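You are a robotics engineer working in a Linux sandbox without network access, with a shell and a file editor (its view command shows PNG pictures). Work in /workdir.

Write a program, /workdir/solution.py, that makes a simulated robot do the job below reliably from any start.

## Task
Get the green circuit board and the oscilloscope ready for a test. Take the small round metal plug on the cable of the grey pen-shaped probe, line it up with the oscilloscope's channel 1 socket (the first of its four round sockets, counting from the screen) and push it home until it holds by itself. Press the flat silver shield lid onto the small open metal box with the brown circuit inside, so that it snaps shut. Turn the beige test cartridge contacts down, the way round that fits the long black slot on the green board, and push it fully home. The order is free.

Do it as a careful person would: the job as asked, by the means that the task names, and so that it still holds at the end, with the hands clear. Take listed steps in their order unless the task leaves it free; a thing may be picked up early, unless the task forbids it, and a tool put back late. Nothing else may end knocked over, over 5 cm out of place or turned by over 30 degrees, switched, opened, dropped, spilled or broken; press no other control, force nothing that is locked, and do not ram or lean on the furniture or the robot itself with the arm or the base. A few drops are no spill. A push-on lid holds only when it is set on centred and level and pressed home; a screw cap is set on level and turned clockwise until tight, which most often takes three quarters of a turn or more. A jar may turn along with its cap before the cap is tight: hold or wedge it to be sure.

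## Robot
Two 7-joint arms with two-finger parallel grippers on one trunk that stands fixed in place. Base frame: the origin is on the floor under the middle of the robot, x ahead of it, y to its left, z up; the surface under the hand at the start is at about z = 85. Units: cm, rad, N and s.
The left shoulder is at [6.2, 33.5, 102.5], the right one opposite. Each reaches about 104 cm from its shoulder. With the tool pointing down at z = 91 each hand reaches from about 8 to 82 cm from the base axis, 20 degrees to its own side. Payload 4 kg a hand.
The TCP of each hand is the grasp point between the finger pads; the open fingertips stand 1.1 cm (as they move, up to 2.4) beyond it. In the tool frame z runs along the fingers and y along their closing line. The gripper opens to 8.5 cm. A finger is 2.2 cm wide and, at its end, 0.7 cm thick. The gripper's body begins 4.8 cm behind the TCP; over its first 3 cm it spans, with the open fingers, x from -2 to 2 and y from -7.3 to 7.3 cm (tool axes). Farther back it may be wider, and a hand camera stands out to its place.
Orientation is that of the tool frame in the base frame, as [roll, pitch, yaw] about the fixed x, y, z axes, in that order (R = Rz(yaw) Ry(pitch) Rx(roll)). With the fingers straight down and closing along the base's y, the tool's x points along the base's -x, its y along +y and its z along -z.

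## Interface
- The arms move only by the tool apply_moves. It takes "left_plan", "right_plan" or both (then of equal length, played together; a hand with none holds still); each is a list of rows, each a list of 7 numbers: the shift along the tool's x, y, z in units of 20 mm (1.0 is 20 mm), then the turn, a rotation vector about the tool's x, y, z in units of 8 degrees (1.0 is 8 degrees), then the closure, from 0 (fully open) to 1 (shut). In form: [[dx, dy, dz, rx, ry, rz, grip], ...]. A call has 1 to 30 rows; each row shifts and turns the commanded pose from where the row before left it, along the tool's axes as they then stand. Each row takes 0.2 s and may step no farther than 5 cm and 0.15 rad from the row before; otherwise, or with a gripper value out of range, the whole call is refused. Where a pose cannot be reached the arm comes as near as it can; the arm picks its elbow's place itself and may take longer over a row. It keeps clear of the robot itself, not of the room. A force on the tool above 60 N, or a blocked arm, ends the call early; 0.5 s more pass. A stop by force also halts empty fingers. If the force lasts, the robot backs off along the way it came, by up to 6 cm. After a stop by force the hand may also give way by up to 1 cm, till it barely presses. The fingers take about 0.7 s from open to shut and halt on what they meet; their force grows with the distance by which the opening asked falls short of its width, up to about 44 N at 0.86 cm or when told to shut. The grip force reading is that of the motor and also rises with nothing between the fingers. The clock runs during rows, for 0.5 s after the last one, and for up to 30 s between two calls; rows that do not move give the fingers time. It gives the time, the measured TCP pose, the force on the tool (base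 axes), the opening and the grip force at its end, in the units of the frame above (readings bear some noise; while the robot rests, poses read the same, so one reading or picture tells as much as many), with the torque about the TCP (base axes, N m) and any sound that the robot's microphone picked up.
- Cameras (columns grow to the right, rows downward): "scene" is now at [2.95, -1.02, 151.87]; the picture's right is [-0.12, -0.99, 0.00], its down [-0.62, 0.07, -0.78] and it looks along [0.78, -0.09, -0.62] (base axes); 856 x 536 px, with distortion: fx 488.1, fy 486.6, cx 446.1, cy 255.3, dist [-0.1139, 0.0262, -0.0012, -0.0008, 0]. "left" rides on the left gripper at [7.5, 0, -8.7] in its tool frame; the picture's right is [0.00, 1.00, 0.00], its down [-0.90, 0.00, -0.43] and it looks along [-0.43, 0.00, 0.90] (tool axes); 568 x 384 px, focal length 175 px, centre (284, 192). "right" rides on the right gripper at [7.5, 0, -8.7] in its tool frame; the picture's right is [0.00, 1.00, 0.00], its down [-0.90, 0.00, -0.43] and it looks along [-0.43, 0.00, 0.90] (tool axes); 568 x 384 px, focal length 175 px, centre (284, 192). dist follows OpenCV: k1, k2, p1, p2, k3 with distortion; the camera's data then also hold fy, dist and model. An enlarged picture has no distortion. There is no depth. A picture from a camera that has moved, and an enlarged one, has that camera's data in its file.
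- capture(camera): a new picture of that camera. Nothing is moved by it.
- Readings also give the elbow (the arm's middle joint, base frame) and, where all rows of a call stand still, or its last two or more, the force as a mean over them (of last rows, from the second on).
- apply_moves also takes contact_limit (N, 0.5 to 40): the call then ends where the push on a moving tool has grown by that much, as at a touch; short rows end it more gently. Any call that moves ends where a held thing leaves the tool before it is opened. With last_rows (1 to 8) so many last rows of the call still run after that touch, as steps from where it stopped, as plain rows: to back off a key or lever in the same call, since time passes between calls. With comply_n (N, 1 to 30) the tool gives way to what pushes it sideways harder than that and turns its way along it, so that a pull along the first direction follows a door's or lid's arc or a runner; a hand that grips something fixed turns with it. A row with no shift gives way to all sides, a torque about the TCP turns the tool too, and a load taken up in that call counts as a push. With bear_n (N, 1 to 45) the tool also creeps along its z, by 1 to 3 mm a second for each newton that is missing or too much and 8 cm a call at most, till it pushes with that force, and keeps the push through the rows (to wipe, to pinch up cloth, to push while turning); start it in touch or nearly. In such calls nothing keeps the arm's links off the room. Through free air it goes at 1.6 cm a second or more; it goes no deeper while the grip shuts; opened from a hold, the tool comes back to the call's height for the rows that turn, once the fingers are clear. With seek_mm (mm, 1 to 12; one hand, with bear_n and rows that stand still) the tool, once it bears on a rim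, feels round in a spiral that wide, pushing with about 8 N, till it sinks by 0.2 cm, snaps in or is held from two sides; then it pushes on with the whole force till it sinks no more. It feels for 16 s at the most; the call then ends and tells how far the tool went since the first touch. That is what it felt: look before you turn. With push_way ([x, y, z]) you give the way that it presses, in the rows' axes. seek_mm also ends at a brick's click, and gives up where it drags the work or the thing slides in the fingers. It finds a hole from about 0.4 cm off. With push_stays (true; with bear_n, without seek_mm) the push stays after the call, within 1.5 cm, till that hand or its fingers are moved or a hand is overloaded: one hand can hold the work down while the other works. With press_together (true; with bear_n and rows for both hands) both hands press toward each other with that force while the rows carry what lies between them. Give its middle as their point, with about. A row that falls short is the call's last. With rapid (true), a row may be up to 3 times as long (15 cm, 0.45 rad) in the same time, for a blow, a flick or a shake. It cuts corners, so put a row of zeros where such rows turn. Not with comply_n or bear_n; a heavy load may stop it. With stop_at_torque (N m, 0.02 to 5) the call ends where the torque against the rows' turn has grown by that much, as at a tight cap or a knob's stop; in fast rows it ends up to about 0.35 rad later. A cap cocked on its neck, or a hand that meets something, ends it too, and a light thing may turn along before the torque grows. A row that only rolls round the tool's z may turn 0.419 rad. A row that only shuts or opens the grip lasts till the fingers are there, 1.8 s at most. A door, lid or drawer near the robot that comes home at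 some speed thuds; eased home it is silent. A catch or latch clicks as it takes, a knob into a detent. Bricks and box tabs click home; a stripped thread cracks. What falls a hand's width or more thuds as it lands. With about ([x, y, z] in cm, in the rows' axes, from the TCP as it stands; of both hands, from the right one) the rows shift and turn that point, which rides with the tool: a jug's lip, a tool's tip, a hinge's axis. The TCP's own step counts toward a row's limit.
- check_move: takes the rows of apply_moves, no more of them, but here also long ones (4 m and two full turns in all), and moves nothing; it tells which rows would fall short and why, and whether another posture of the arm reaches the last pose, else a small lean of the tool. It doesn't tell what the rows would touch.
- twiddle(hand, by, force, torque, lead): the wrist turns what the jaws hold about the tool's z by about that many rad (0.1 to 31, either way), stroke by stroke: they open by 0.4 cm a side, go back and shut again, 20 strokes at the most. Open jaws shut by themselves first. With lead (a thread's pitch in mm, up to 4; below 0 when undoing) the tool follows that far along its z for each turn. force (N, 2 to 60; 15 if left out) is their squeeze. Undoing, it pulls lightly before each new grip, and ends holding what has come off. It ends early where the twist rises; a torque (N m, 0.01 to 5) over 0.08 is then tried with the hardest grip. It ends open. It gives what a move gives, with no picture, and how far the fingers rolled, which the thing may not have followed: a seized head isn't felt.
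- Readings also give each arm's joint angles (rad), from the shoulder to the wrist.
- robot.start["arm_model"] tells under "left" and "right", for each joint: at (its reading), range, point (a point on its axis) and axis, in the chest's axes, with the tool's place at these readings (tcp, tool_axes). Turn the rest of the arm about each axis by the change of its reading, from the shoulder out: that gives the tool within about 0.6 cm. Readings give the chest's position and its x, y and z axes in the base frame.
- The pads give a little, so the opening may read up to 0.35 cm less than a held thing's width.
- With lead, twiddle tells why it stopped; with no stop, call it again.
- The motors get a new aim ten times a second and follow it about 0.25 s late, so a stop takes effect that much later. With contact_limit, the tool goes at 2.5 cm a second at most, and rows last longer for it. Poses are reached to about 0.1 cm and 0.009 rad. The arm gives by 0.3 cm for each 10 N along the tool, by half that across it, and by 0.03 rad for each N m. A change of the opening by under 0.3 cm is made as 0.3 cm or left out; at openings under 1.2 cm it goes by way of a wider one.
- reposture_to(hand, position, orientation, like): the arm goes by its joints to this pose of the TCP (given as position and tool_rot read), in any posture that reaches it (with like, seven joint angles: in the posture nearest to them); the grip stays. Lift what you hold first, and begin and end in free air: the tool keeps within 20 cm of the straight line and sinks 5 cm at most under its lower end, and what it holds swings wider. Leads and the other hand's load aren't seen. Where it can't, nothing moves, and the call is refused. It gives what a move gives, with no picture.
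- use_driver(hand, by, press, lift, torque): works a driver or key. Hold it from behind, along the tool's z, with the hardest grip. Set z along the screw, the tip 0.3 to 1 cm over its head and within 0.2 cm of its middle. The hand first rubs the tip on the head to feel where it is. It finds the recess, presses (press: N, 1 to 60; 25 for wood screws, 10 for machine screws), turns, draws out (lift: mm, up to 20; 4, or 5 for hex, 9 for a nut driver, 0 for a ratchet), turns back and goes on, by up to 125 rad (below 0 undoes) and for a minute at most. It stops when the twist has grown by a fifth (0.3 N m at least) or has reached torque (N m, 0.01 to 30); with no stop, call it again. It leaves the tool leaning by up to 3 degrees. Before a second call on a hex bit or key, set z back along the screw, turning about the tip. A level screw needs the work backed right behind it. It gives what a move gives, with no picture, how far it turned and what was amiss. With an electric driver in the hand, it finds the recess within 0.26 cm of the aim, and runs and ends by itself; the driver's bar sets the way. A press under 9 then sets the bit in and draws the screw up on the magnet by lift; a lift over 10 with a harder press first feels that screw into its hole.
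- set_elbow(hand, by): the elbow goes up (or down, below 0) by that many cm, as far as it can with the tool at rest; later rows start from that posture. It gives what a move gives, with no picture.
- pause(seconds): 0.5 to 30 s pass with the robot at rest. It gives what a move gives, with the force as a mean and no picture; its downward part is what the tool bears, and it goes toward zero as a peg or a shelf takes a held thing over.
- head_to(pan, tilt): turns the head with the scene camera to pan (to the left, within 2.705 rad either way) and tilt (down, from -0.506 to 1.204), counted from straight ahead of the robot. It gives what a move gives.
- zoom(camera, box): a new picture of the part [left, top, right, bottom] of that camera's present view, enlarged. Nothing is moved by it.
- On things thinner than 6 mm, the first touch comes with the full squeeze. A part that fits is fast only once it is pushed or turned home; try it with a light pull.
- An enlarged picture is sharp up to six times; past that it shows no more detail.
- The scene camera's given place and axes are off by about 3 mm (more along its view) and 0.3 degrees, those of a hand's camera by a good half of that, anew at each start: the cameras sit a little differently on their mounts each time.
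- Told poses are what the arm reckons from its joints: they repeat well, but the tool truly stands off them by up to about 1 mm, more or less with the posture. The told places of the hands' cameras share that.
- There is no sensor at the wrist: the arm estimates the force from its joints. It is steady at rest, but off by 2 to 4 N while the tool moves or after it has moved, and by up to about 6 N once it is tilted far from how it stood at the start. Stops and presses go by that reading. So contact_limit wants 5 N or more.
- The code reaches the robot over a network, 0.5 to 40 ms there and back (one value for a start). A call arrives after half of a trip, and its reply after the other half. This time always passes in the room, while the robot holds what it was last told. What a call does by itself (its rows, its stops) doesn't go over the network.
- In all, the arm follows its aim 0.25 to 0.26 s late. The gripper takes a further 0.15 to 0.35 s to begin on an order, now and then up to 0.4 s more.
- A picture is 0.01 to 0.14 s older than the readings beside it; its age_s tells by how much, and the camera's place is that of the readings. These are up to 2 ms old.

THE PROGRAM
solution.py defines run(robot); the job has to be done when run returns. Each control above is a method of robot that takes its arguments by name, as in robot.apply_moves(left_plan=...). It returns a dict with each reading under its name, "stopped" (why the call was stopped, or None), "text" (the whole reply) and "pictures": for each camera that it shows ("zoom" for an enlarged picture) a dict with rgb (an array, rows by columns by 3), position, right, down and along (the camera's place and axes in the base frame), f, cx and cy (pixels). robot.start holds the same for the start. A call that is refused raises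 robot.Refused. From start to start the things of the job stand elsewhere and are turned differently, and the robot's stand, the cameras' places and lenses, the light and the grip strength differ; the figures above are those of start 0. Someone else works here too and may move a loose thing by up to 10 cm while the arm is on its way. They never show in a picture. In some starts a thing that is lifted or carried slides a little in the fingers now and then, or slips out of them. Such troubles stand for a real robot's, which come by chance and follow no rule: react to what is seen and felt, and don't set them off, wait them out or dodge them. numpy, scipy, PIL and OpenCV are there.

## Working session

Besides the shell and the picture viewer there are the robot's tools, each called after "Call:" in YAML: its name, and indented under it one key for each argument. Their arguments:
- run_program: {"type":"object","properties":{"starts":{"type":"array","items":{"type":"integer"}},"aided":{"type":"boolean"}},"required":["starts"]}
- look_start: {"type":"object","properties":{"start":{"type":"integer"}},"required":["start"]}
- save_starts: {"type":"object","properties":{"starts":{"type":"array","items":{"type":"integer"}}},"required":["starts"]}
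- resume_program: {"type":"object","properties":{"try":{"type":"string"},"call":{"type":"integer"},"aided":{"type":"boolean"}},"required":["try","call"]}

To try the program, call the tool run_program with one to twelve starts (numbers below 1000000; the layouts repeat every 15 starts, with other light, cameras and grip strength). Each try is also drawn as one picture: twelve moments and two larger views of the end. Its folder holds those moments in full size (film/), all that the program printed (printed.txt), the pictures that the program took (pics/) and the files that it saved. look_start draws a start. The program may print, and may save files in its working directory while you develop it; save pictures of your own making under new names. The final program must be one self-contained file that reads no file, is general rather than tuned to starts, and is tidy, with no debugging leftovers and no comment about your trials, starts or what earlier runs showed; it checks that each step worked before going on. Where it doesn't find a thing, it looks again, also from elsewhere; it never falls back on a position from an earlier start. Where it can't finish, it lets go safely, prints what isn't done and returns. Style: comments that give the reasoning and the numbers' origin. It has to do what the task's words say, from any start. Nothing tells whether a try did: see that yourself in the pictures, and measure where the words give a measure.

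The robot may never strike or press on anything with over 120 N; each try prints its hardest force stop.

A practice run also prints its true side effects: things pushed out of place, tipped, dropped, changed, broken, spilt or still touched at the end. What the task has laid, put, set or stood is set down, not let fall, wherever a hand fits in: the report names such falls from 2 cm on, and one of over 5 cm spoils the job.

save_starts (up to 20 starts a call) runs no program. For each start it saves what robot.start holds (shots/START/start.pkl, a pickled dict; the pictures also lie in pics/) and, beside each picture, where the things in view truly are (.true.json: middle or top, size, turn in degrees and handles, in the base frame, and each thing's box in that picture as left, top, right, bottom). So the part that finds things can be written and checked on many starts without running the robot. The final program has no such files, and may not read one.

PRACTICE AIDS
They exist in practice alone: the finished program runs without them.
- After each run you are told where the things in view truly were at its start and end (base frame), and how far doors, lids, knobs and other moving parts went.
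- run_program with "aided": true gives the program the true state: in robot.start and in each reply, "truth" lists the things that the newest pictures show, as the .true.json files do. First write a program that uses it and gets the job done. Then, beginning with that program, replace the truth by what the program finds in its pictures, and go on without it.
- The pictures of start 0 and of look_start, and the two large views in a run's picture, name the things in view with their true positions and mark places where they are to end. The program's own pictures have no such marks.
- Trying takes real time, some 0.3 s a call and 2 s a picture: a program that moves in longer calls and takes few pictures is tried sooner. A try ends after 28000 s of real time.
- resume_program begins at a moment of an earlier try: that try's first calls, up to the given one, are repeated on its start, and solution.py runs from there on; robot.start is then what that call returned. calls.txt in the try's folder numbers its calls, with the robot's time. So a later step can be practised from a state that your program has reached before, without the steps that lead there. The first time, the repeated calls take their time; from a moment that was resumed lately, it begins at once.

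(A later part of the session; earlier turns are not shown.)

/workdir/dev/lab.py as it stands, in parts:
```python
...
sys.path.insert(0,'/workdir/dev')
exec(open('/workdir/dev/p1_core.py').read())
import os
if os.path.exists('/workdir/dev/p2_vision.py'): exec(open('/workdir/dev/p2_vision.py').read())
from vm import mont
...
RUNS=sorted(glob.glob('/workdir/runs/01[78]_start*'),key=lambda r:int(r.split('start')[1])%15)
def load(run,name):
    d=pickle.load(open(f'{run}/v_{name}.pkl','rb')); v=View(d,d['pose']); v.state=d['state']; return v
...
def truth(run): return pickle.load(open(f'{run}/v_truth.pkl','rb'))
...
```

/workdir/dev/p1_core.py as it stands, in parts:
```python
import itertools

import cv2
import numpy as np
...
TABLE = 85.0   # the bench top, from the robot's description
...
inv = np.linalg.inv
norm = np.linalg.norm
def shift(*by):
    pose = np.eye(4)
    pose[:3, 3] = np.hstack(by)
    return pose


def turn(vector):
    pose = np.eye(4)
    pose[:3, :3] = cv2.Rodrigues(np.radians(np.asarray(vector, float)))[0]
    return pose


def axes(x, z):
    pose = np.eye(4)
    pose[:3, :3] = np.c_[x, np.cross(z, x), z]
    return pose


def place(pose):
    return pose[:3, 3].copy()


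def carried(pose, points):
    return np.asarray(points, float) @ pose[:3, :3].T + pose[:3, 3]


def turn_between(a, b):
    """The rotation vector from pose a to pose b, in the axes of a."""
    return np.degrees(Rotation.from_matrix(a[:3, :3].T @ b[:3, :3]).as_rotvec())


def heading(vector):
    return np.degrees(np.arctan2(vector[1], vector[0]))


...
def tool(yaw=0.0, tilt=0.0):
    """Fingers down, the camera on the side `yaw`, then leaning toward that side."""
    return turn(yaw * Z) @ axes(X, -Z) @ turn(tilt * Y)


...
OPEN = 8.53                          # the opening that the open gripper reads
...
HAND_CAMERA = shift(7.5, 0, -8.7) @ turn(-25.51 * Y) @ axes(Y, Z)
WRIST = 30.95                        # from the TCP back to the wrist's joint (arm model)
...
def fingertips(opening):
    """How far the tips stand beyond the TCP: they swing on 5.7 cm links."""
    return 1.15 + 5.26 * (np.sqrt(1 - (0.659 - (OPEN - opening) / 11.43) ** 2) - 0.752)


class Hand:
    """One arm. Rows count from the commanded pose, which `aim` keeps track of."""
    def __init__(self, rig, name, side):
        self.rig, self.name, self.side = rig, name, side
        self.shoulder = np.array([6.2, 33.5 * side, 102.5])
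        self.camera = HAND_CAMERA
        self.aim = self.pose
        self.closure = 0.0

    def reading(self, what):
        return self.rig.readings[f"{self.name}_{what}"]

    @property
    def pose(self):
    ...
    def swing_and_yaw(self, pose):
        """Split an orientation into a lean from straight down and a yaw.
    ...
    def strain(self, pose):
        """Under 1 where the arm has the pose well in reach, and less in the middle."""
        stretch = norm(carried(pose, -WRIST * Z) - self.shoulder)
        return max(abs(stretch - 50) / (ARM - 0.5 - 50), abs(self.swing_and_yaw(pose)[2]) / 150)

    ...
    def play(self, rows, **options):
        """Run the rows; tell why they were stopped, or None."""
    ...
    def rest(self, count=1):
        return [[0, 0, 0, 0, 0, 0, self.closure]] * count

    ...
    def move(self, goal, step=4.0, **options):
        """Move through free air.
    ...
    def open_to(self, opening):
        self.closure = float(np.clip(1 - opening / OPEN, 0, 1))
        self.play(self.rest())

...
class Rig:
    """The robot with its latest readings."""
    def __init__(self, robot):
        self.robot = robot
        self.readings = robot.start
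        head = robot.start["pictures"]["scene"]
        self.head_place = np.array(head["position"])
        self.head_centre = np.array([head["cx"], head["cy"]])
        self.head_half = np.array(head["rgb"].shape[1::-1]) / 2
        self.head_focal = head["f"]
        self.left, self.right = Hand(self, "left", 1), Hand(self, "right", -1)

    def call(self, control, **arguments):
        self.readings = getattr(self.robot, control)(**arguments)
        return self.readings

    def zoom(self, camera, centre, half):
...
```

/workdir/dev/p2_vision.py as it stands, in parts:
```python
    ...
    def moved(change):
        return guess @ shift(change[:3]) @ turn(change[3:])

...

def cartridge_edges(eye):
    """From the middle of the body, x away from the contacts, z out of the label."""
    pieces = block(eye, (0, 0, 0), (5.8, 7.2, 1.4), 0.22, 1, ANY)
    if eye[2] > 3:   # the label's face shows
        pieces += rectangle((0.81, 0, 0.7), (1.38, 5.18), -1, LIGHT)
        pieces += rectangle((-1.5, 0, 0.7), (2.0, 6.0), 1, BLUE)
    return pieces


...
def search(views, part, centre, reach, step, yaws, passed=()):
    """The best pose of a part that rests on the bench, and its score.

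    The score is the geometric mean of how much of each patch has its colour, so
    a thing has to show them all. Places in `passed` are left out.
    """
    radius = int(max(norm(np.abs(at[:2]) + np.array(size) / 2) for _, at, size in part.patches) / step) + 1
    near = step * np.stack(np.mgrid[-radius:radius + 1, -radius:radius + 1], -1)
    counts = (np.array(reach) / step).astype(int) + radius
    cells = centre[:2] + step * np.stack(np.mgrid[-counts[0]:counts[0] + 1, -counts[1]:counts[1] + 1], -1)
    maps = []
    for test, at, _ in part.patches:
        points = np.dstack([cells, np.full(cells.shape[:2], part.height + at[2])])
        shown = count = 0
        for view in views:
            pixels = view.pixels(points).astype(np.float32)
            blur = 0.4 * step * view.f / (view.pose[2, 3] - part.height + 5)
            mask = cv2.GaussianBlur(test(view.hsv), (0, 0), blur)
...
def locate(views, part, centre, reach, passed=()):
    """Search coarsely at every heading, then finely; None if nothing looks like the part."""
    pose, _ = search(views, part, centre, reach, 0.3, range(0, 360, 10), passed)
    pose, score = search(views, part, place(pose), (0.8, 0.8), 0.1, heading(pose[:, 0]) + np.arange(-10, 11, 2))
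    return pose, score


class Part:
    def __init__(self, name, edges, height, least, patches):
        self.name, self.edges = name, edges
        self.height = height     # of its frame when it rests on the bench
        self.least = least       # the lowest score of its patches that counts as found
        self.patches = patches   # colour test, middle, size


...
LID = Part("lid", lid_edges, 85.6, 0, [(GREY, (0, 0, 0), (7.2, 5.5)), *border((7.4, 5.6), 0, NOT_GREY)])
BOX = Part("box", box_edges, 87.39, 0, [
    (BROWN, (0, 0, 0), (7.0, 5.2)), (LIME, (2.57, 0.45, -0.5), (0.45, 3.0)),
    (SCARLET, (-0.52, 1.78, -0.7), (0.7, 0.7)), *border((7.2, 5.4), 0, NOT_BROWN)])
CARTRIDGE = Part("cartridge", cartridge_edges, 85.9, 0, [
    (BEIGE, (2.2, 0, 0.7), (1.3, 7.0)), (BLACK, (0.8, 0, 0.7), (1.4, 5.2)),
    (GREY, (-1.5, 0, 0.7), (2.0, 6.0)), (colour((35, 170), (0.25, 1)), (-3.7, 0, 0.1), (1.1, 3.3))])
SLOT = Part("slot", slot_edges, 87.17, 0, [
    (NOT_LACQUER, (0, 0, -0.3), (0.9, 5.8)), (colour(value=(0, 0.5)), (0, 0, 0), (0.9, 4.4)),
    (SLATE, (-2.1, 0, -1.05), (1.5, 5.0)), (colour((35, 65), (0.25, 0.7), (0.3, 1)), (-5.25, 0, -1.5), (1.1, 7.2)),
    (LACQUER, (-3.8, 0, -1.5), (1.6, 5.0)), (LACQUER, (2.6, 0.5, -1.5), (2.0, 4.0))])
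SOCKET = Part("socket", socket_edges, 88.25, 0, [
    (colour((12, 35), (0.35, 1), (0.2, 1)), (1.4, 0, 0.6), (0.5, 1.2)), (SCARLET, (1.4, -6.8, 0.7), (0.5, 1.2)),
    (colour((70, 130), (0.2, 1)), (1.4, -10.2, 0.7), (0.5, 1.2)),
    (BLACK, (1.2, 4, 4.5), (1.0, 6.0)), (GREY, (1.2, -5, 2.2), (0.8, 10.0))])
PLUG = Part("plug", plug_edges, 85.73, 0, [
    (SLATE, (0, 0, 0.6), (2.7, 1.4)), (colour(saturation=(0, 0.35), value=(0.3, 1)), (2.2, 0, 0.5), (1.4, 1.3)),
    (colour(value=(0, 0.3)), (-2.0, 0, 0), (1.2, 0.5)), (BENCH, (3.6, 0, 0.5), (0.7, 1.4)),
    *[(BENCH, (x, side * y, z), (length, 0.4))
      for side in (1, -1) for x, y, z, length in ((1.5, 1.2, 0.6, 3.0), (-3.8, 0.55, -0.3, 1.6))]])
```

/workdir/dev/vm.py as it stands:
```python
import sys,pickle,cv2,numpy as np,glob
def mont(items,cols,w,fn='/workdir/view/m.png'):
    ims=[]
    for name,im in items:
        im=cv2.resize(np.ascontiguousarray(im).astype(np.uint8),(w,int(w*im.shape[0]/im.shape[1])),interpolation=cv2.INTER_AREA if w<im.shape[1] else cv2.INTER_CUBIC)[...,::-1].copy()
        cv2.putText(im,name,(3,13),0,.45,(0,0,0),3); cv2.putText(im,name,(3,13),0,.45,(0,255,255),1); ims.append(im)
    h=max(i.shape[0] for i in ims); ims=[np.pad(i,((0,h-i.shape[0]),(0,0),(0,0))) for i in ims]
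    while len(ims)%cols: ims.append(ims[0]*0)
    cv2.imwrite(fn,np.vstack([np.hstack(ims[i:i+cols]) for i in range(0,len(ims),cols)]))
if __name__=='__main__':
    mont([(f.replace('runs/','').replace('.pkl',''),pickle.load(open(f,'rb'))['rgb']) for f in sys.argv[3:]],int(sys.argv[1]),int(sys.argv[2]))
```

```bash
cd /workdir; python3 - <<'EOF'
s=open('dev/p1_core.py').read()
s=s.replace('''        self.readings = getattr(self.robot, control)(**arguments)
''','''        self.readings = getattr(self.robot, control)(**arguments)
        self.snapped |= bool(re.search(r"heard:.*(snap|click)", self.readings["text"]))
''').replace('''        self.readings = robot.start
''','''        self.readings = robot.start
        self.snapped = False   # set by the sound of a catch
''').replace("import itertools\n","import itertools\nimport re\n")
s=s.replace('''        self.closure = 0.0

''','''        self.closure = 0.0
        self.load = None   # the part that it holds,
        self.grip = None   # that part's pose in the tool's frame
        self.taken = None  # and the tool's pose when it took it

''',1)
open('dev/p1_core.py','w').write(s)
s=open('dev/p2_vision.py').read()
for n,v in (('85.6',0.87),('87.39',0.62),('85.9',0.7),('87.17',0.68),('88.25',0.48),('85.73',0.86)):
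    s=s.replace(f'{n}, 0, [',f'{n}, {v}, [')
s=s.replace('''    return pose, score


class Part''','''    return pose if score >= part.least else None


class Part''')
open('dev/p2_vision.py','w').write(s)
EOF
cat > dev/p3_job.py <<'EOF'


# ---------------------------------------------------------------------------
# The job
# ---------------------------------------------------------------------------

CLEAR = 104.0                        # a height of the TCP that clears all things in mid bench
RESTING = (1, 1, 0.3, 0.2, 0.2, 10)  # slack of a part on the bench: it lies level
HELD = (0.5, 0.5, 0.5, 5, 5, 5)      # and of one that may have slid in the fingers
MATCH = 0.62                         # a true fit matches more of the edges than this

LID_SEAT = shift(0, 0, 0.3)                          # the shut lid's top, from the box's rim
CARD_TIP = shift(-4.3, 0, 0)                         # in the cartridge's frame
UPRIGHT = axes(Z, -X)                                # contacts down; its label says "to the gold edge"
PLUG_TIP = shift(2.97, 0, 0)


class Trouble(Exception):
    """A step did not go as it should."""


class Job:
    def __init__(self, robot):
        self.rig = Rig(robot)
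        self.left, self.right = self.rig.left, self.rig.right
        self.places = {}   # the latest pose of each part that has been found
        self.tiles = []    # the head's latest pictures of the bench

    # -- moving ------------------------------------------------------------

    def go(self, hand, goal, step=4.0, **options):
        stopped = hand.move(goal, step, **options)
        if stopped:
            raise Trouble(f"the {hand.name} hand was stopped: {stopped}")
        if norm(place(hand.pose) - place(goal)) > 0.7:
            raise Trouble(f"the {hand.name} hand cannot reach {place(goal).round()}")

    @staticmethod
    def raised(pose):
        """Drawn back along the fingers and up, to the height that clears the bench."""
        way = Z - pose[:3, 2]
        return shift(way / way[2] * max(CLEAR - pose[2, 3], 0)) @ pose

    def travel(self, hand, goal):
        """Go to a pose; if it is far, over the top of the things between."""
        if norm(place(goal)[:2] - place(hand.aim)[:2]) > 14:
            if hand.aim[2, 3] < CLEAR - 1:
                self.go(hand, self.raised(hand.aim))
            self.go(hand, self.raised(goal))
        self.go(hand, goal, 3.0)

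    def park(self, hand):
        """Beside the trunk, out of the head's view and of the other hand's way."""
        goal = shift(28, 55 * hand.side, 115) @ tool(30 * hand.side, 10)
        if norm(place(hand.pose) - place(goal)) > 1:
            self.travel(hand, goal)

    # -- looking -----------------------------------------------------------

    def calibrate(self, hand):
        """Find where the camera sits on its mount from how it sees its own fingers."""
        slack = (0.3, 0.3, 0.3, 0.01, 0.01, 0.01)
        for x, y in ((38, 35), (34, 25), (36, 45)):   # over the bare front of the bench
            self.go(hand, shift(x, y * hand.side, 112) @ tool(0, 35))
            view = hand.look(carried(hand.pose, -0.5 * Z), 10)
            fingers, _ = fit(view, finger_edges, hand.pose, slack, 0.6)
            fingers, match = fit(view, finger_edges, fingers, slack, 0.3)
            if match > 0.8:
                hand.camera = inv(fingers) @ view.pose
                return

    def survey(self):
        """Picture the whole bench with the head, in six overlapping tiles."""
        for hand in (self.left, self.right):
            self.park(hand)
        ways = [turn(pan * Z) @ turn(tilt * Y) for tilt, side in ((38, 1), (54, -1))
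                for pan in (-34 * side, 0, 34 * side)]
        self.tiles = [self.rig.look(self.rig.head_place + 100 * way[:3, 0], 46) for way in ways]

    def whereabouts(self, part, passed=()):
        """Where a part was last seen; the head's pictures tell it to about 1 cm."""
        for again in (False, True):
            if part not in self.places:
                if again or not self.tiles:
                    self.survey()
                pose = locate(self.tiles, part, (64, 0), (32, 75), passed)
                if pose is not None:
                    self.places[part] = pose
        if part not in self.places:
            raise Trouble(f"the {part.name} is nowhere to be seen")
        return self.places[part]

    def measure(self, hand, part, guess):
        """A resting part's exact pose from a close picture, or None."""
        view = hand.look(carried(guess, part.middle), part.span)
        guesses = [guess, guess @ turn(180 * Z)] if part is LID else [guess]
        pose, match = max((fit(view, part.edges, g, RESTING) for g in guesses), key=lambda f: f[1])
        if match < MATCH or abs(pose[2, 3] - part.height) > 0.6:
            return None
        self.places[part] = shift(place(pose)) @ turn(heading(pose[:, 0]) * Z)
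        return self.places[part]

    def inspect(self, hand, part, vantage):
        """Bring a hand to `vantage(pose)` over a part and measure the part from there.

        The part may have been moved meanwhile, so the hand first searches round
        the place and follows; failing that, the head looks over the bench anew.
        """
        passed = []
        for attempt in range(6):
            guess = self.whereabouts(part, passed)
            self.travel(hand, vantage(guess) @ shift(0, 0.7 * (attempt % 3), -0.7 * (attempt % 3)))
            seen = locate([hand.look(carried(guess, part.middle), 26)], part, place(guess), (11, 11))
            if seen is not None and norm(place(seen) - place(guess)) > 1.8:
                self.places[part] = seen
                continue
            pose = None if seen is None else self.measure(hand, part, seen)
            if pose is not None:
                return pose
            if seen is None or attempt % 2:
                passed = [place(guess)] if attempt % 2 and not passed else []
                del self.places[part]
                self.tiles = []
        raise Trouble(f"the {part.name} cannot be made out")

    def check_grip(self, hand):
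        """Measure how the held part lies in the fingers; it may have slid."""
        part = hand.load
        view = hand.look(carried(hand.pose @ hand.grip, part.middle), part.held_span)
        pose, match = fit(view, part.edges, hand.pose @ hand.grip, HELD)
        if match < MATCH + 0.15:
            # The pads leave it free to shift along the tool's x and z and to pivot about y.
            slid = [hand.pose @ shift(x, 0, z) @ turn(pivot * Y) @ hand.grip
                    for x in (-0.4, 0, 0.4) for z in (-0.4, 0, 0.4, 0.8) for pivot in (-7, 0, 7)]
            pose, match = max((fit(view, part.edges, g, HELD) for g in slid), key=lambda f: f[1])
        if match < MATCH - 0.15:
            raise Trouble(f"the {part.name} does not show in the {hand.name} hand")
        hand.grip = inv(hand.pose) @ pose

    # -- taking and letting go ---------------------------------------------

    def seize(self, hand, part, pose, width, opening):
        """Shut the fingers toward `opening`; they must stop at the part's `width`."""
        hand.open_to(opening)
        if abs(hand.reading("opening") - width) > 0.35:   # what the pads may give
            raise Trouble(f"the {hand.name} hand missed the {part.name}")
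        hand.load, hand.taken, hand.width = part, hand.pose, width
        hand.grip = inv(hand.pose) @ pose
        hand.grip[1, 3] = 0   # the jaws centre it

    def pick(self, hand, part, grasp, width, gap, opening):
        """Take a part from the bench; `grasp(pose)` gives the tool's pose for it."""
        hand.open_to(width + gap)
        pose = self.inspect(hand, part, lambda pose: grasp(pose) @ shift(-2, 0, -8))
        self.go(hand, grasp(pose) @ shift(0, 0, -3.5), 2.0)
        pose = self.measure(hand, part, pose)
        if pose is None:
            raise Trouble(f"the {part.name} is no longer under the hand")
        self.go(hand, grasp(pose) @ shift(0, 0, -2), 1.0)
        self.go(hand, grasp(pose), 0.5, contact_limit=8)
        self.seize(hand, part, pose, width, opening)
        self.go(hand, shift(0, 0, 1.5) @ hand.aim, 0.8)

    def release(self, hand, back=5):
        """Open a little wider than the part and draw back along the fingers."""
        hand.open_to(min(hand.reading("opening") + (0.6 if hand.width > 7 else 1.6), OPEN))
        hand.load = None
        hand.move(hand.pose @ shift(0, 0, -back), 1.5)

    def lay_back(self, hand):
        """Set the load down on the bench under the place where it was taken."""
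        self.travel(hand, shift(0, 0, 3) @ hand.taken)
        hand.move(shift(*place(hand.aim)[:2], TABLE) @ shift(-place(hand.aim)) @ hand.aim, 0.5, contact_limit=5)
        self.release(hand)

    # -- pushing home ------------------------------------------------------

    def press(self, hand, way, force, unloaded):
        """Push on along `way` up to a force or a snap. The arm gives 0.3 cm for 5 N."""
        for _ in range(14):
            missing = force + (hand.force - unloaded) @ way
            if self.rig.snapped or missing < 1.5:
                break
            if hand.push_to(shift(way * np.clip(missing / 20, 0.15, 0.4)) @ hand.aim):
                break

    def ease(self, hand):
        """Take the push off, so that the hand does not lurch when it lets go."""
        hand.push_to(hand.pose, 0.4)

    def line_up(self, hand, target, way):
        """Bring the held part to 0.3 cm short of `target`.

        Several short moves one way let the aim make up for the joints' friction.
        """
        self.go(hand, shift(-1.6 * way) @ target @ inv(hand.grip), 1.5)
        self.check_grip(hand)
        for gap in (1.0, 0.6, 0.3):
            self.go(hand, shift(-gap * way) @ target @ inv(hand.grip), 0.3)

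    def insert(self, hand, target, way, entered, home, force):
        """Push the held part in; at `target` its tip is level with the mouth.

        Under a light push it is `entered` cm in unless it sits on the rim, and
        `home` cm in when it has snapped.
        """
        def depth():
            return (place(hand.pose @ hand.grip) - place(target)) @ way

        self.line_up(hand, target, way)
        unloaded, start = hand.force, hand.aim
        self.rig.snapped = False
        self.press(hand, way, 11, unloaded)
        if depth() < entered and not self.rig.snapped:
            self.ease(hand)
            hand.play(hand.rest(2), bear_n=12, seek_mm=3, push_way=(hand.pose[:3, :3].T @ way).tolist())
            hand.aim = hand.pose
        if depth() >= entered:
            self.press(hand, way, force, unloaded)
        if self.rig.snapped and depth() > home - 0.35:
            return self.ease(hand)
        hand.move(shift(-1.2 * way) @ start, 0.4)
        raise Trouble(f"the {hand.load.name} did not go home")

    # -- the lid -----------------------------------------------------------

    def lid_grasp(self, lid, turned):
        """Fingers down over two opposite edges, their tips 1 mm above the mat."""
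        width = 7.36 if turned % 180 else 5.62
        return lid @ shift(0, 0, fingertips(width) - 0.3) @ tool(turned)

    def shut_lid(self):
        hand = self.left
        if hand.load is None:
            lid = self.whereabouts(LID)
            turned = min((90, -90), key=lambda t: hand.strain(self.lid_grasp(lid, t)))
            # 0.75 cm short of its width the jaws give about 27 N, which the thin lid bears.
            self.pick(hand, LID, lambda pose: min((self.lid_grasp(pose, t) for t in (90, -90)), key=hand.strain),
                      7.36, 1.1, 6.6)
            self.go(hand, shift(0, 0, 2.5) @ hand.aim, 1.5)
            self.check_grip(hand)

        def seat(box):
            return min((box @ LID_SEAT @ turn(t * Z) for t in (0, 180)),
                       key=lambda pose: hand.strain(pose @ inv(hand.grip)))

        # Drawn back 6 cm, the lid leaves the camera a free view straight down into the box.
        box = self.inspect(hand, BOX, lambda box: shift(0, 0, 2.5) @ seat(box) @ inv(hand.grip) @ shift(-7, 0, 0))
        self.line_up(hand, shift(0, 0, 0.15) @ seat(box), -Z)
        unloaded, start = hand.force, hand.aim
        self.rig.snapped = False
        self.press(hand, -Z, 36, unloaded)
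        if not self.rig.snapped:
            hand.move(shift(0, 0, 1.5) @ start, 0.4)
            raise Trouble("the lid did not snap shut")
        self.ease(hand)
        self.release(hand)

    # -- the cartridge -----------------------------------------------------

    def cartridge_grasp(self, cartridge):
        """By its two narrow sides, leaning back 33 degrees: for reach, and to leave its top free."""
        return cartridge @ shift(-0.4, 0, 1.37) @ tool(0, 33)

    def top_grasp(self, slot):
        """The right hand's pose on the cartridge: by its faces, from the top.

        Of the two ways round and the leans along the slot, it takes the most
        upright one that reaches the slot.
        """
        seated = slot @ UPRIGHT @ inv(CARD_TIP)
        grasps = [shift(2.25, 0, 0) @ axes(side * Y, -X) @ turn(lean * Y)
                  for lean in range(5, 36, 3) for side in (1, -1)]
        return min(grasps, key=lambda grasp: max(self.right.strain(seated @ grasp), 0.93))

    def hand_over(self):
        """Pass the cartridge from the left hand to the right, over the bare front of the bench."""
        left, right = self.left, self.right
        grasp = self.top_grasp(self.whereabouts(SLOT))
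        if grasp[1, 0] > 0:
            meeting = shift(40, 4, 93) @ turn(-90 * Z) @ turn(-30 * Y) @ turn(-10 * X)
        else:
            meeting = shift(46, 0, 100) @ turn(-60 * Z) @ turn(-45 * Y) @ turn(-60 * X)
        right.open_to(3.5)
        self.travel(right, meeting @ shift(8, 0, 0) @ grasp)
        self.go(left, shift(0, 8, 0) @ meeting @ inv(left.grip))
        self.check_grip(left)
        self.go(left, meeting @ inv(left.grip), 2.0)
        self.check_grip(left)
        cartridge = left.pose @ left.grip
        self.go(right, cartridge @ shift(4.5, 0, 0) @ grasp, 1.5)
        self.go(right, cartridge @ grasp, 0.5, contact_limit=8)
        self.seize(right, CARTRIDGE, cartridge, 1.4, 0)
        self.release(left)
        self.check_grip(right)
        self.park(left)

    def seat_cartridge(self):
        left, right = self.left, self.right
        if right.load is None:
            if left.load is None:
                # Opened no wider than this, the fingers stay clear of the power supply beside it.
                self.pick(left, CARTRIDGE, self.cartridge_grasp, 7.2, 0.65, 0)
                self.go(left, shift(-4, -2, 4.5) @ left.aim, 2.0)
                self.check_grip(left)
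            self.hand_over()

        def mouth(slot):
            return slot @ UPRIGHT @ inv(CARD_TIP)

        def vantage(slot):
            # Drawn back along the slot, the cartridge leaves the camera a free view of it.
            over = mouth(slot) @ inv(right.grip)
            back = -7.5 * np.sign(over[:3, 0] @ slot[:3, 1]) * slot[:3, 1]
            return shift(back + 2.5 * Z) @ over

        slot = self.inspect(right, SLOT, vantage)
        self.insert(right, mouth(slot), -Z, 0.17, 0.86, 30)
        self.release(right)

    # -- the plug ----------------------------------------------------------

    def plug_grasp(self, plug, lean):
        """By the dark body, from behind, the fingers' lower corners just off the bench."""
        tips = shift(0.8, 0, 1.1 * np.sin(np.radians(lean)) - 0.6)
        return plug @ tips @ tool(0, lean) @ shift(0, 0, -fingertips(1.48))

    def hold_scope(self, socket):
        """Press on the oscilloscope's top: it slides at 11 N, and the plug needs 20."""
        hand = self.left
        tops = [socket @ shift(4.4, 2.7, 13.05) @ tool(-25, lean) @ shift(0, 0, -fingertips(0))
                for lean in range(40, 66, 2)]
        top = min(tops, key=lambda pose: max(hand.strain(pose), 0.93))
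        hand.open_to(0)
        self.travel(hand, shift(-8, 4, 6) @ top)
        self.go(hand, shift(0, 0, 2.5) @ top, 2.0)
        unloaded = hand.force
        if not hand.move(shift(0, 0, -1) @ top, 0.4, contact_limit=6):
            raise Trouble("the left hand did not meet the oscilloscope's top")
        self.rig.snapped = False
        self.press(hand, -Z, 34, unloaded)

    def connect_plug(self):
        hand = self.right
        socket = self.whereabouts(SOCKET)
        if hand.load is None:
            # The least lean that reaches the socket keeps the hand highest over the board.
            pushed = socket @ shift(3.5, 0, 0) @ inv(PLUG_TIP)
            lean = min(range(40, 66), key=lambda t: max(hand.strain(self.plug_grasp(pushed, t)), 1))
            self.pick(hand, PLUG, lambda pose: self.plug_grasp(pose, lean), 1.48, 1.7, 0)
            self.check_grip(hand)
            # The cable has to pass in front of the soldering iron that stands between.
            self.go(hand, shift(-14, 6, 0) @ self.raised(hand.aim) @ np.eye(4) if False else
                    shift(56, place(hand.aim)[1] + 6, 101) @ tool(0, lean))
            self.go(hand, shift(55, place(socket)[1] - 26, 101) @ tool(0, lean))
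            self.go(hand, shift(68, place(socket)[1] - 3, 101) @ tool(0, lean))

        def mouth(socket):
            return socket @ inv(PLUG_TIP)

        socket = self.inspect(hand, SOCKET, lambda socket: mouth(socket) @ shift(-5, 0, 5) @ inv(hand.grip))
        self.hold_scope(socket)
        self.go(hand, mouth(socket) @ shift(-3, 0, 2) @ inv(hand.grip), 1.5)
        socket = self.measure(hand, SOCKET, socket)
        if socket is None:
            raise Trouble("the socket is no longer in front of the plug")
        self.insert(hand, mouth(socket), socket[:3, 0], 0.35, 1.25, 30)
        self.release(hand, 3)
        self.go(hand, shift(-2, 0, 6) @ hand.aim, 2.0)
        self.left.move(shift(0, 0, 3) @ self.left.pose, 0.8)

    # -- the whole ---------------------------------------------------------

    def recover(self):
        """After trouble: see what the hands still hold, and get the empty ones clear."""
        for hand in (self.left, self.right):
            hand.aim = hand.pose
            if hand.load and abs(hand.reading("opening") - hand.width) > 0.35:
                self.places.pop(hand.load, None)
                self.tiles = []
                hand.load = None
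            if hand.load is None and hand.pose[2, 3] < CLEAR + 2:
                hand.open_to(min(hand.reading("opening") + 0.6, OPEN))
                hand.move(shift(0, 0, 3) @ self.raised(hand.pose), 1.5)

    def attempt(self, step):
        for _ in range(4):
            try:
                step()
                return True
            except Trouble as trouble:
                print(f"Trouble: {trouble}.")
                self.recover()
        for hand in (self.left, self.right):
            if hand.load:
                self.lay_back(hand)
        return False


def run(robot):
    job = Job(robot)
    for hand in (job.left, job.right):
        job.calibrate(hand)
        job.park(hand)
    # The plug comes last, so that its cable never lies in the way.
    steps = {"shutting the lid": job.shut_lid, "seating the cartridge": job.seat_cartridge,
             "connecting the plug": job.connect_plug}
    undone = [name for name, step in steps.items() if not job.attempt(step)]
    for hand in (job.left, job.right):
        hand.move(shift(-8, 0, 2) @ job.raised(hand.aim))
    print("Not done: " + ", ".join(undone) + "." if undone else "All three steps are done.")
EOF
python3 - <<'EOF'
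s=open('/workdir/dev/p3_job.py').read()
s=s.replace('''shift(-14, 6, 0) @ self.raised(hand.aim) @ np.eye(4) if False else
                    shift(56''','shift(56').replace('''            lid = self.whereabouts(LID)
            turned = min((90, -90), key=lambda t: hand.strain(self.lid_grasp(lid, t)))
''','')
open('/workdir/dev/p3_job.py','w').write(s)
s=open('/workdir/dev/p2_vision.py').read()
s=s.replace('''    def __init__(self, name, edges, height, least, patches):
        self.name, self.edges = name, edges
''','''    def __init__(self, name, edges, middle, span, held_span, height, least, patches):
        self.name, self.edges = name, edges
        self.middle, self.span, self.held_span = middle, span, held_span   # what a close picture has to hold
''')
for n,v in (('lid','(0, 0, 0), 8.5, 8'),('box','(0, 0, 0), 8.5, 0'),('cartridge','(0, 0, 0), 9, 9.5'),('slot','(0, 0, 0), 7.5, 0'),('socket','(0, -5, 0), 10.5, 0'),('plug','(0.7, 0, 0), 7, 6.5')):
    s=s.replace(f'"{n}", {n}_edges, ',f'"{n}", {n}_edges, {v}, ')
s=s.replace("cells = centre[:2] + step","cells = np.array(centre)[:2] + step")
open('/workdir/dev/p2_vision.py','w').write(s)
EOF
cat > dev/dbg.py <<'EOF'


# ------------------------------------------------------------ development only
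import pickle as _pk, traceback as _tb
np.set_printoptions(precision=2, suppress=True, linewidth=200)
_S = dict(n=0, rig=None, calls=0, fits=[])
def _six(p): return np.r_[place(p), turn_between(np.eye(4), p)]
def _t(): return '%5.1f' % _S['rig'].readings['time']
_call = Rig.call
def call(self, control, **a):
    _S['rig'] = self; _S['calls'] += 1
    r = _call(self, control, **a)
    extra = [l for l in r['text'].split('\n') if any(k in l for k in ('heard', 'reach', 'short', 'seek', 'sank', 'felt', 'slid'))]
    if r['stopped'] or extra: print(_t(), '  call', _S['calls'], 'STOP' if r['stopped'] else '', r['stopped'] or '', extra)
    return r
Rig.call = call
_zoom = Rig.zoom
def zoom(self, *a):
    _S['calls'] += 1
    return _zoom(self, *a)
Rig.zoom = zoom
_look = Hand.look
def look(self, point, span):
    v = _look(self, point, span); _S['n'] += 1; v.n = _S['n']; v.tcp = self.pose; v.hand = self.name; _S['fits'] = []; _S['view'] = v
    return v
Hand.look = look
def _keep(tag, **more):
    v = _S['view']
    _pk.dump(dict(rgb=v.rgb.astype(np.uint8), f=v.f, cx=v.centre[0], cy=v.centre[1], pose=v.pose, tcp=v.tcp, hand=v.hand, fits=_S['fits'], **more), open(f'v_{v.n:02d}_{tag}.pkl', 'wb'))
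_fit = fit
def fit(view, outline, guess, slack, reach=0.3):
    p, q = _fit(view, outline, guess, slack, reach); _S['fits'].append((guess, p, q)); return p, q
_locate = locate
def locate(views, part, centre, reach, passed=()):
    p = _locate(views, part, centre, reach, passed)
    s = search(views, part, place(p), (.1, .1), .1, [heading(p[:, 0])])[1] if p is not None else 0
    print(_t(), 'locate', part.name, 'head' if len(views) > 1 else f'v{views[0].n}', None if p is None else np.r_[place(p)[:2], heading(p[:, 0])], '%.2f' % s)
    if len(views) == 1: _keep('wide_' + part.name, centre=centre)
    return p
_measure = Job.measure
def measure(self, hand, part, guess):
    p = _measure(self, hand, part, guess); _keep('at_' + part.name, result=p)
    print(_t(), 'measure', part.name, f"v{_S['n']}", None if p is None else np.r_[place(p), heading(p[:, 0])], 'match', np.array([f[2] for f in _S['fits']]))
    return p
Job.measure = measure
_cg = Job.check_grip
def check_grip(self, hand):
    old = hand.grip
    try: _cg(self, hand)
    finally:
        _keep('held_' + hand.load.name + '_' + hand.name, old=old, grip=hand.grip)
        d = hand.grip @ inv(old)
        print(_t(), 'grip', hand.name, hand.load.name, f"v{_S['n']}", 'moved(tool axes)', place(hand.grip) - place(old), turn_between(np.eye(4), d), 'match %.2f' % max(f[2] for f in _S['fits']), len(_S['fits']), 'open', hand.reading('opening'))
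Job.check_grip = check_grip
_lu = Job.line_up
def line_up(self, hand, target, way):
    _S['target'] = None; _lu(self, hand, target, way); _S['target'] = (hand, target)
    print(_t(), 'lined up: call', _S['calls'], _off(hand), 'twist %.0f strain %.2f' % (hand.swing_and_yaw(hand.pose)[2], hand.strain(hand.pose)))
Job.line_up = line_up
def _off(hand):
    h, target = _S['target']; p = hand.pose @ hand.grip
    tip = {CARTRIDGE: CARD_TIP, PLUG: PLUG_TIP}.get(hand.load, np.eye(4))
    return _six(inv(target @ tip) @ p @ tip)
_pt = Hand.push_to
def push_to(self, goal, step=.2, **o):
    r = _pt(self, goal, step, **o)
    if _S.get('pressing'): print(_t(), '   push', self.name, _off(self) if self.load else place(self.pose), 'F', self.force - _S['un'], 'T', np.array(self.reading('wrist_torque')))
    return r
Hand.push_to = push_to
_press = Job.press
def press(self, hand, way, force, unloaded):
    _S['pressing'] = True; _S['un'] = unloaded
    try: _press(self, hand, way, force, unloaded)
    finally: _S['pressing'] = False
Job.press = press
_ease = Job.ease
def ease(self, hand):
    _ease(self, hand); print(_t(), '   eased', _off(hand), 'F', hand.force - _S['un'])
    if self.rig.snapped:
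        old = hand.grip
        try: self.check_grip(hand)
        except Trouble: pass
        print(_t(), '   HOME by sight', hand.load.name, _off(hand)); hand.grip = old
Job.ease = ease
_cal = Job.calibrate
def calibrate(self, hand):
    _cal(self, hand); print(_t(), 'camera', hand.name, place(hand.camera) - place(HAND_CAMERA), 'match %.2f' % _S['fits'][-1][2])
Job.calibrate = calibrate
_seize = Job.seize
def seize(self, hand, part, pose, width, opening):
    try: _seize(self, hand, part, pose, width, opening)
    finally: print(_t(), 'seize', part.name, 'call', _S['calls'], 'opening', hand.reading('opening'), 'grip', hand.reading('grip_force'), 'F', hand.force, 'off centre %.2f' % place(inv(hand.pose) @ pose)[1])
Job.seize = seize
_run = run
def run(robot):
    try: _run(robot)
    except Exception: print(_tb.format_exc())
EOF
cat > dev/mk.sh <<'EOF'
#!/bin/sh
cd /workdir
if [ "$1" = final ]; then cat dev/p0_head.py dev/p1_core.py dev/p2_vision.py dev/p3_job.py > solution.py
else cat dev/p1_core.py dev/p2_vision.py dev/p3_job.py dev/dbg.py $@ > solution.py; fi
python3 -c "import ast;ast.parse(open('solution.py').read())" && wc -l solution.py
EOF
chmod +x dev/mk.sh; dev/mk.sh; python3 -c "import pyflakes" 2>&1
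```

```text
1040 solution.py
Traceback (most recent call last):
  File "<string>", line 1, in <module>
    import pyflakes
ModuleNotFoundError: No module named 'pyflakes'
```

```bash
cd /workdir; sed -i 's/shift(4.4, 2.7, 13.05)/shift(4.3, 2.8, 14.4)/; s/hand.move(shift(0, 0, -1) @ top, 0.4/hand.move(shift(0, 0, -1.5) @ top, 0.4/' dev/p3_job.py; dev/mk.sh; python3 - <<'EOF'
exec(open('/workdir/dev/lab.py').read()); exec(open('/workdir/dev/p3_job.py').read())
class R: start=pickle.load(open('shots/0/start.pkl','rb'))
j=Job(R)
for r in RUNS:
    T=truth(r); g=j.top_grasp(T['slot']); s=T['sock']@shift(-.06,0,-.17)
    pushed = s @ shift(3.5, 0, 0) @ inv(PLUG_TIP)
    lean = min(range(40, 66), key=lambda t: max(j.right.strain(j.plug_grasp(pushed, t)), 1))
    tl=min(range(40,66,2),key=lambda l:max(j.left.strain(s@shift(4.3,2.8,14.4)@tool(-25,l)@shift(0,0,-2.45)),.93))
    print(r[-10:],'side',g[1,0].round(2),'lean',np.degrees(np.arccos(-g[0,2])).round(),'strain',j.right.strain(T['slot']@UPRIGHT@inv(CARD_TIP)@g).round(2),'plug lean',lean,'top lean',tl, 'cart',j.left.strain(j.cartridge_grasp(T['cart'])).round(2), 'lid', j.left.strain(j.lid_grasp(T['lid'],0)).round(2))
for m,side in ((shift(40, 4, 93) @ turn(-90 * Z) @ turn(-30 * Y) @ turn(-10 * X),1),(shift(46, 0, 100) @ turn(-60 * Z) @ turn(-45 * Y) @ turn(-60 * X),-1)):
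    g=m@shift(2.25, 0, 0) @ axes(side * Y, -X) @ turn((5 if side>0 else 22) * Y); l=j.cartridge_grasp(m)
    print(j.right.swing_and_yaw(g),j.right.strain(g),carried(g,-WRIST*Z),j.left.swing_and_yaw(l),j.left.strain(l),carried(l,-WRIST*Z))
EOF
```

```text
1040 solution.py
18_start15 side 1.0 lean 5.0 strain 0.46 plug lean 47 top lean 48 cart 0.74 lid 0.8
18_start16 side 1.0 lean 5.0 strain 0.8 plug lean 47 top lean 48 cart 0.74 lid 0.8
18_start17 side 1.0 lean 5.0 strain 0.69 plug lean 41 top lean 50 cart 0.7 lid 0.79
017_start3 side 1.0 lean 5.0 strain 0.8 plug lean 47 top lean 48 cart 0.74 lid 0.8
017_start4 side -0.92 lean 23.0 strain 0.91 plug lean 47 top lean 48 cart 0.74 lid 0.8
18_start20 side 1.0 lean 5.0 strain 0.69 plug lean 41 top lean 50 cart 0.7 lid 0.79
18_start21 side 1.0 lean 5.0 strain 0.8 plug lean 47 top lean 48 cart 0.74 lid 0.8
18_start22 side 1.0 lean 5.0 strain 0.8 plug lean 47 top lean 48 cart 0.74 lid 0.8
017_start8 side 1.0 lean 5.0 strain 0.59 plug lean 40 top lean 54 cart 0.67 lid 0.8
18_start24 side 1.0 lean 5.0 strain 0.8 plug lean 47 top lean 48 cart 0.74 lid 0.8
17_start10 side 1.0 lean 5.0 strain 0.92 plug lean 56 top lean 46 cart 0.8 lid 0.82
18_start26 side 0.98 lean 11.0 strain 0.9 plug lean 56 top lean 46 cart 0.8 lid 0.82
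18_start27 side 1.0 lean 5.0 strain 0.8 plug lean 47 top lean 48 cart 0.74 lid 0.8
18_start28 side -0.97 lean 14.0 strain 0.9 plug lean 47 top lean 48 cart 0.74 lid 0.8
18_start29 side 1.0 lean 5.0 strain 0.85 plug lean 47 top lean 48 cart 0.74 lid 0.8
(array([58.96 , -5.918,  0.   ]), np.float64(-12.831726356487877), np.float64(-59.278400753312354)) 0.7299105042646746 [ 37.344 -24.416 109.947] (array([-62.861,  10.349,   0.   ]), np.float64(-89.69220851941208), np.float64(-49.773493291907556)) 0.48440928029245756 [ 44.745  32.4   107.678]
(array([48.173, 43.299, -0.   ]), np.float64(154.95585261406458), np.float64(116.60219819170516)) 0.7773479879447011 [ 65.512 -22.201 114.782] (array([-91.017,  27.51 ,   0.   ]), np.float64(-68.88082396905357), np.float64(-30.318559386270692)) 0.2021237292418046 [55.563 30.767 97.459]
```

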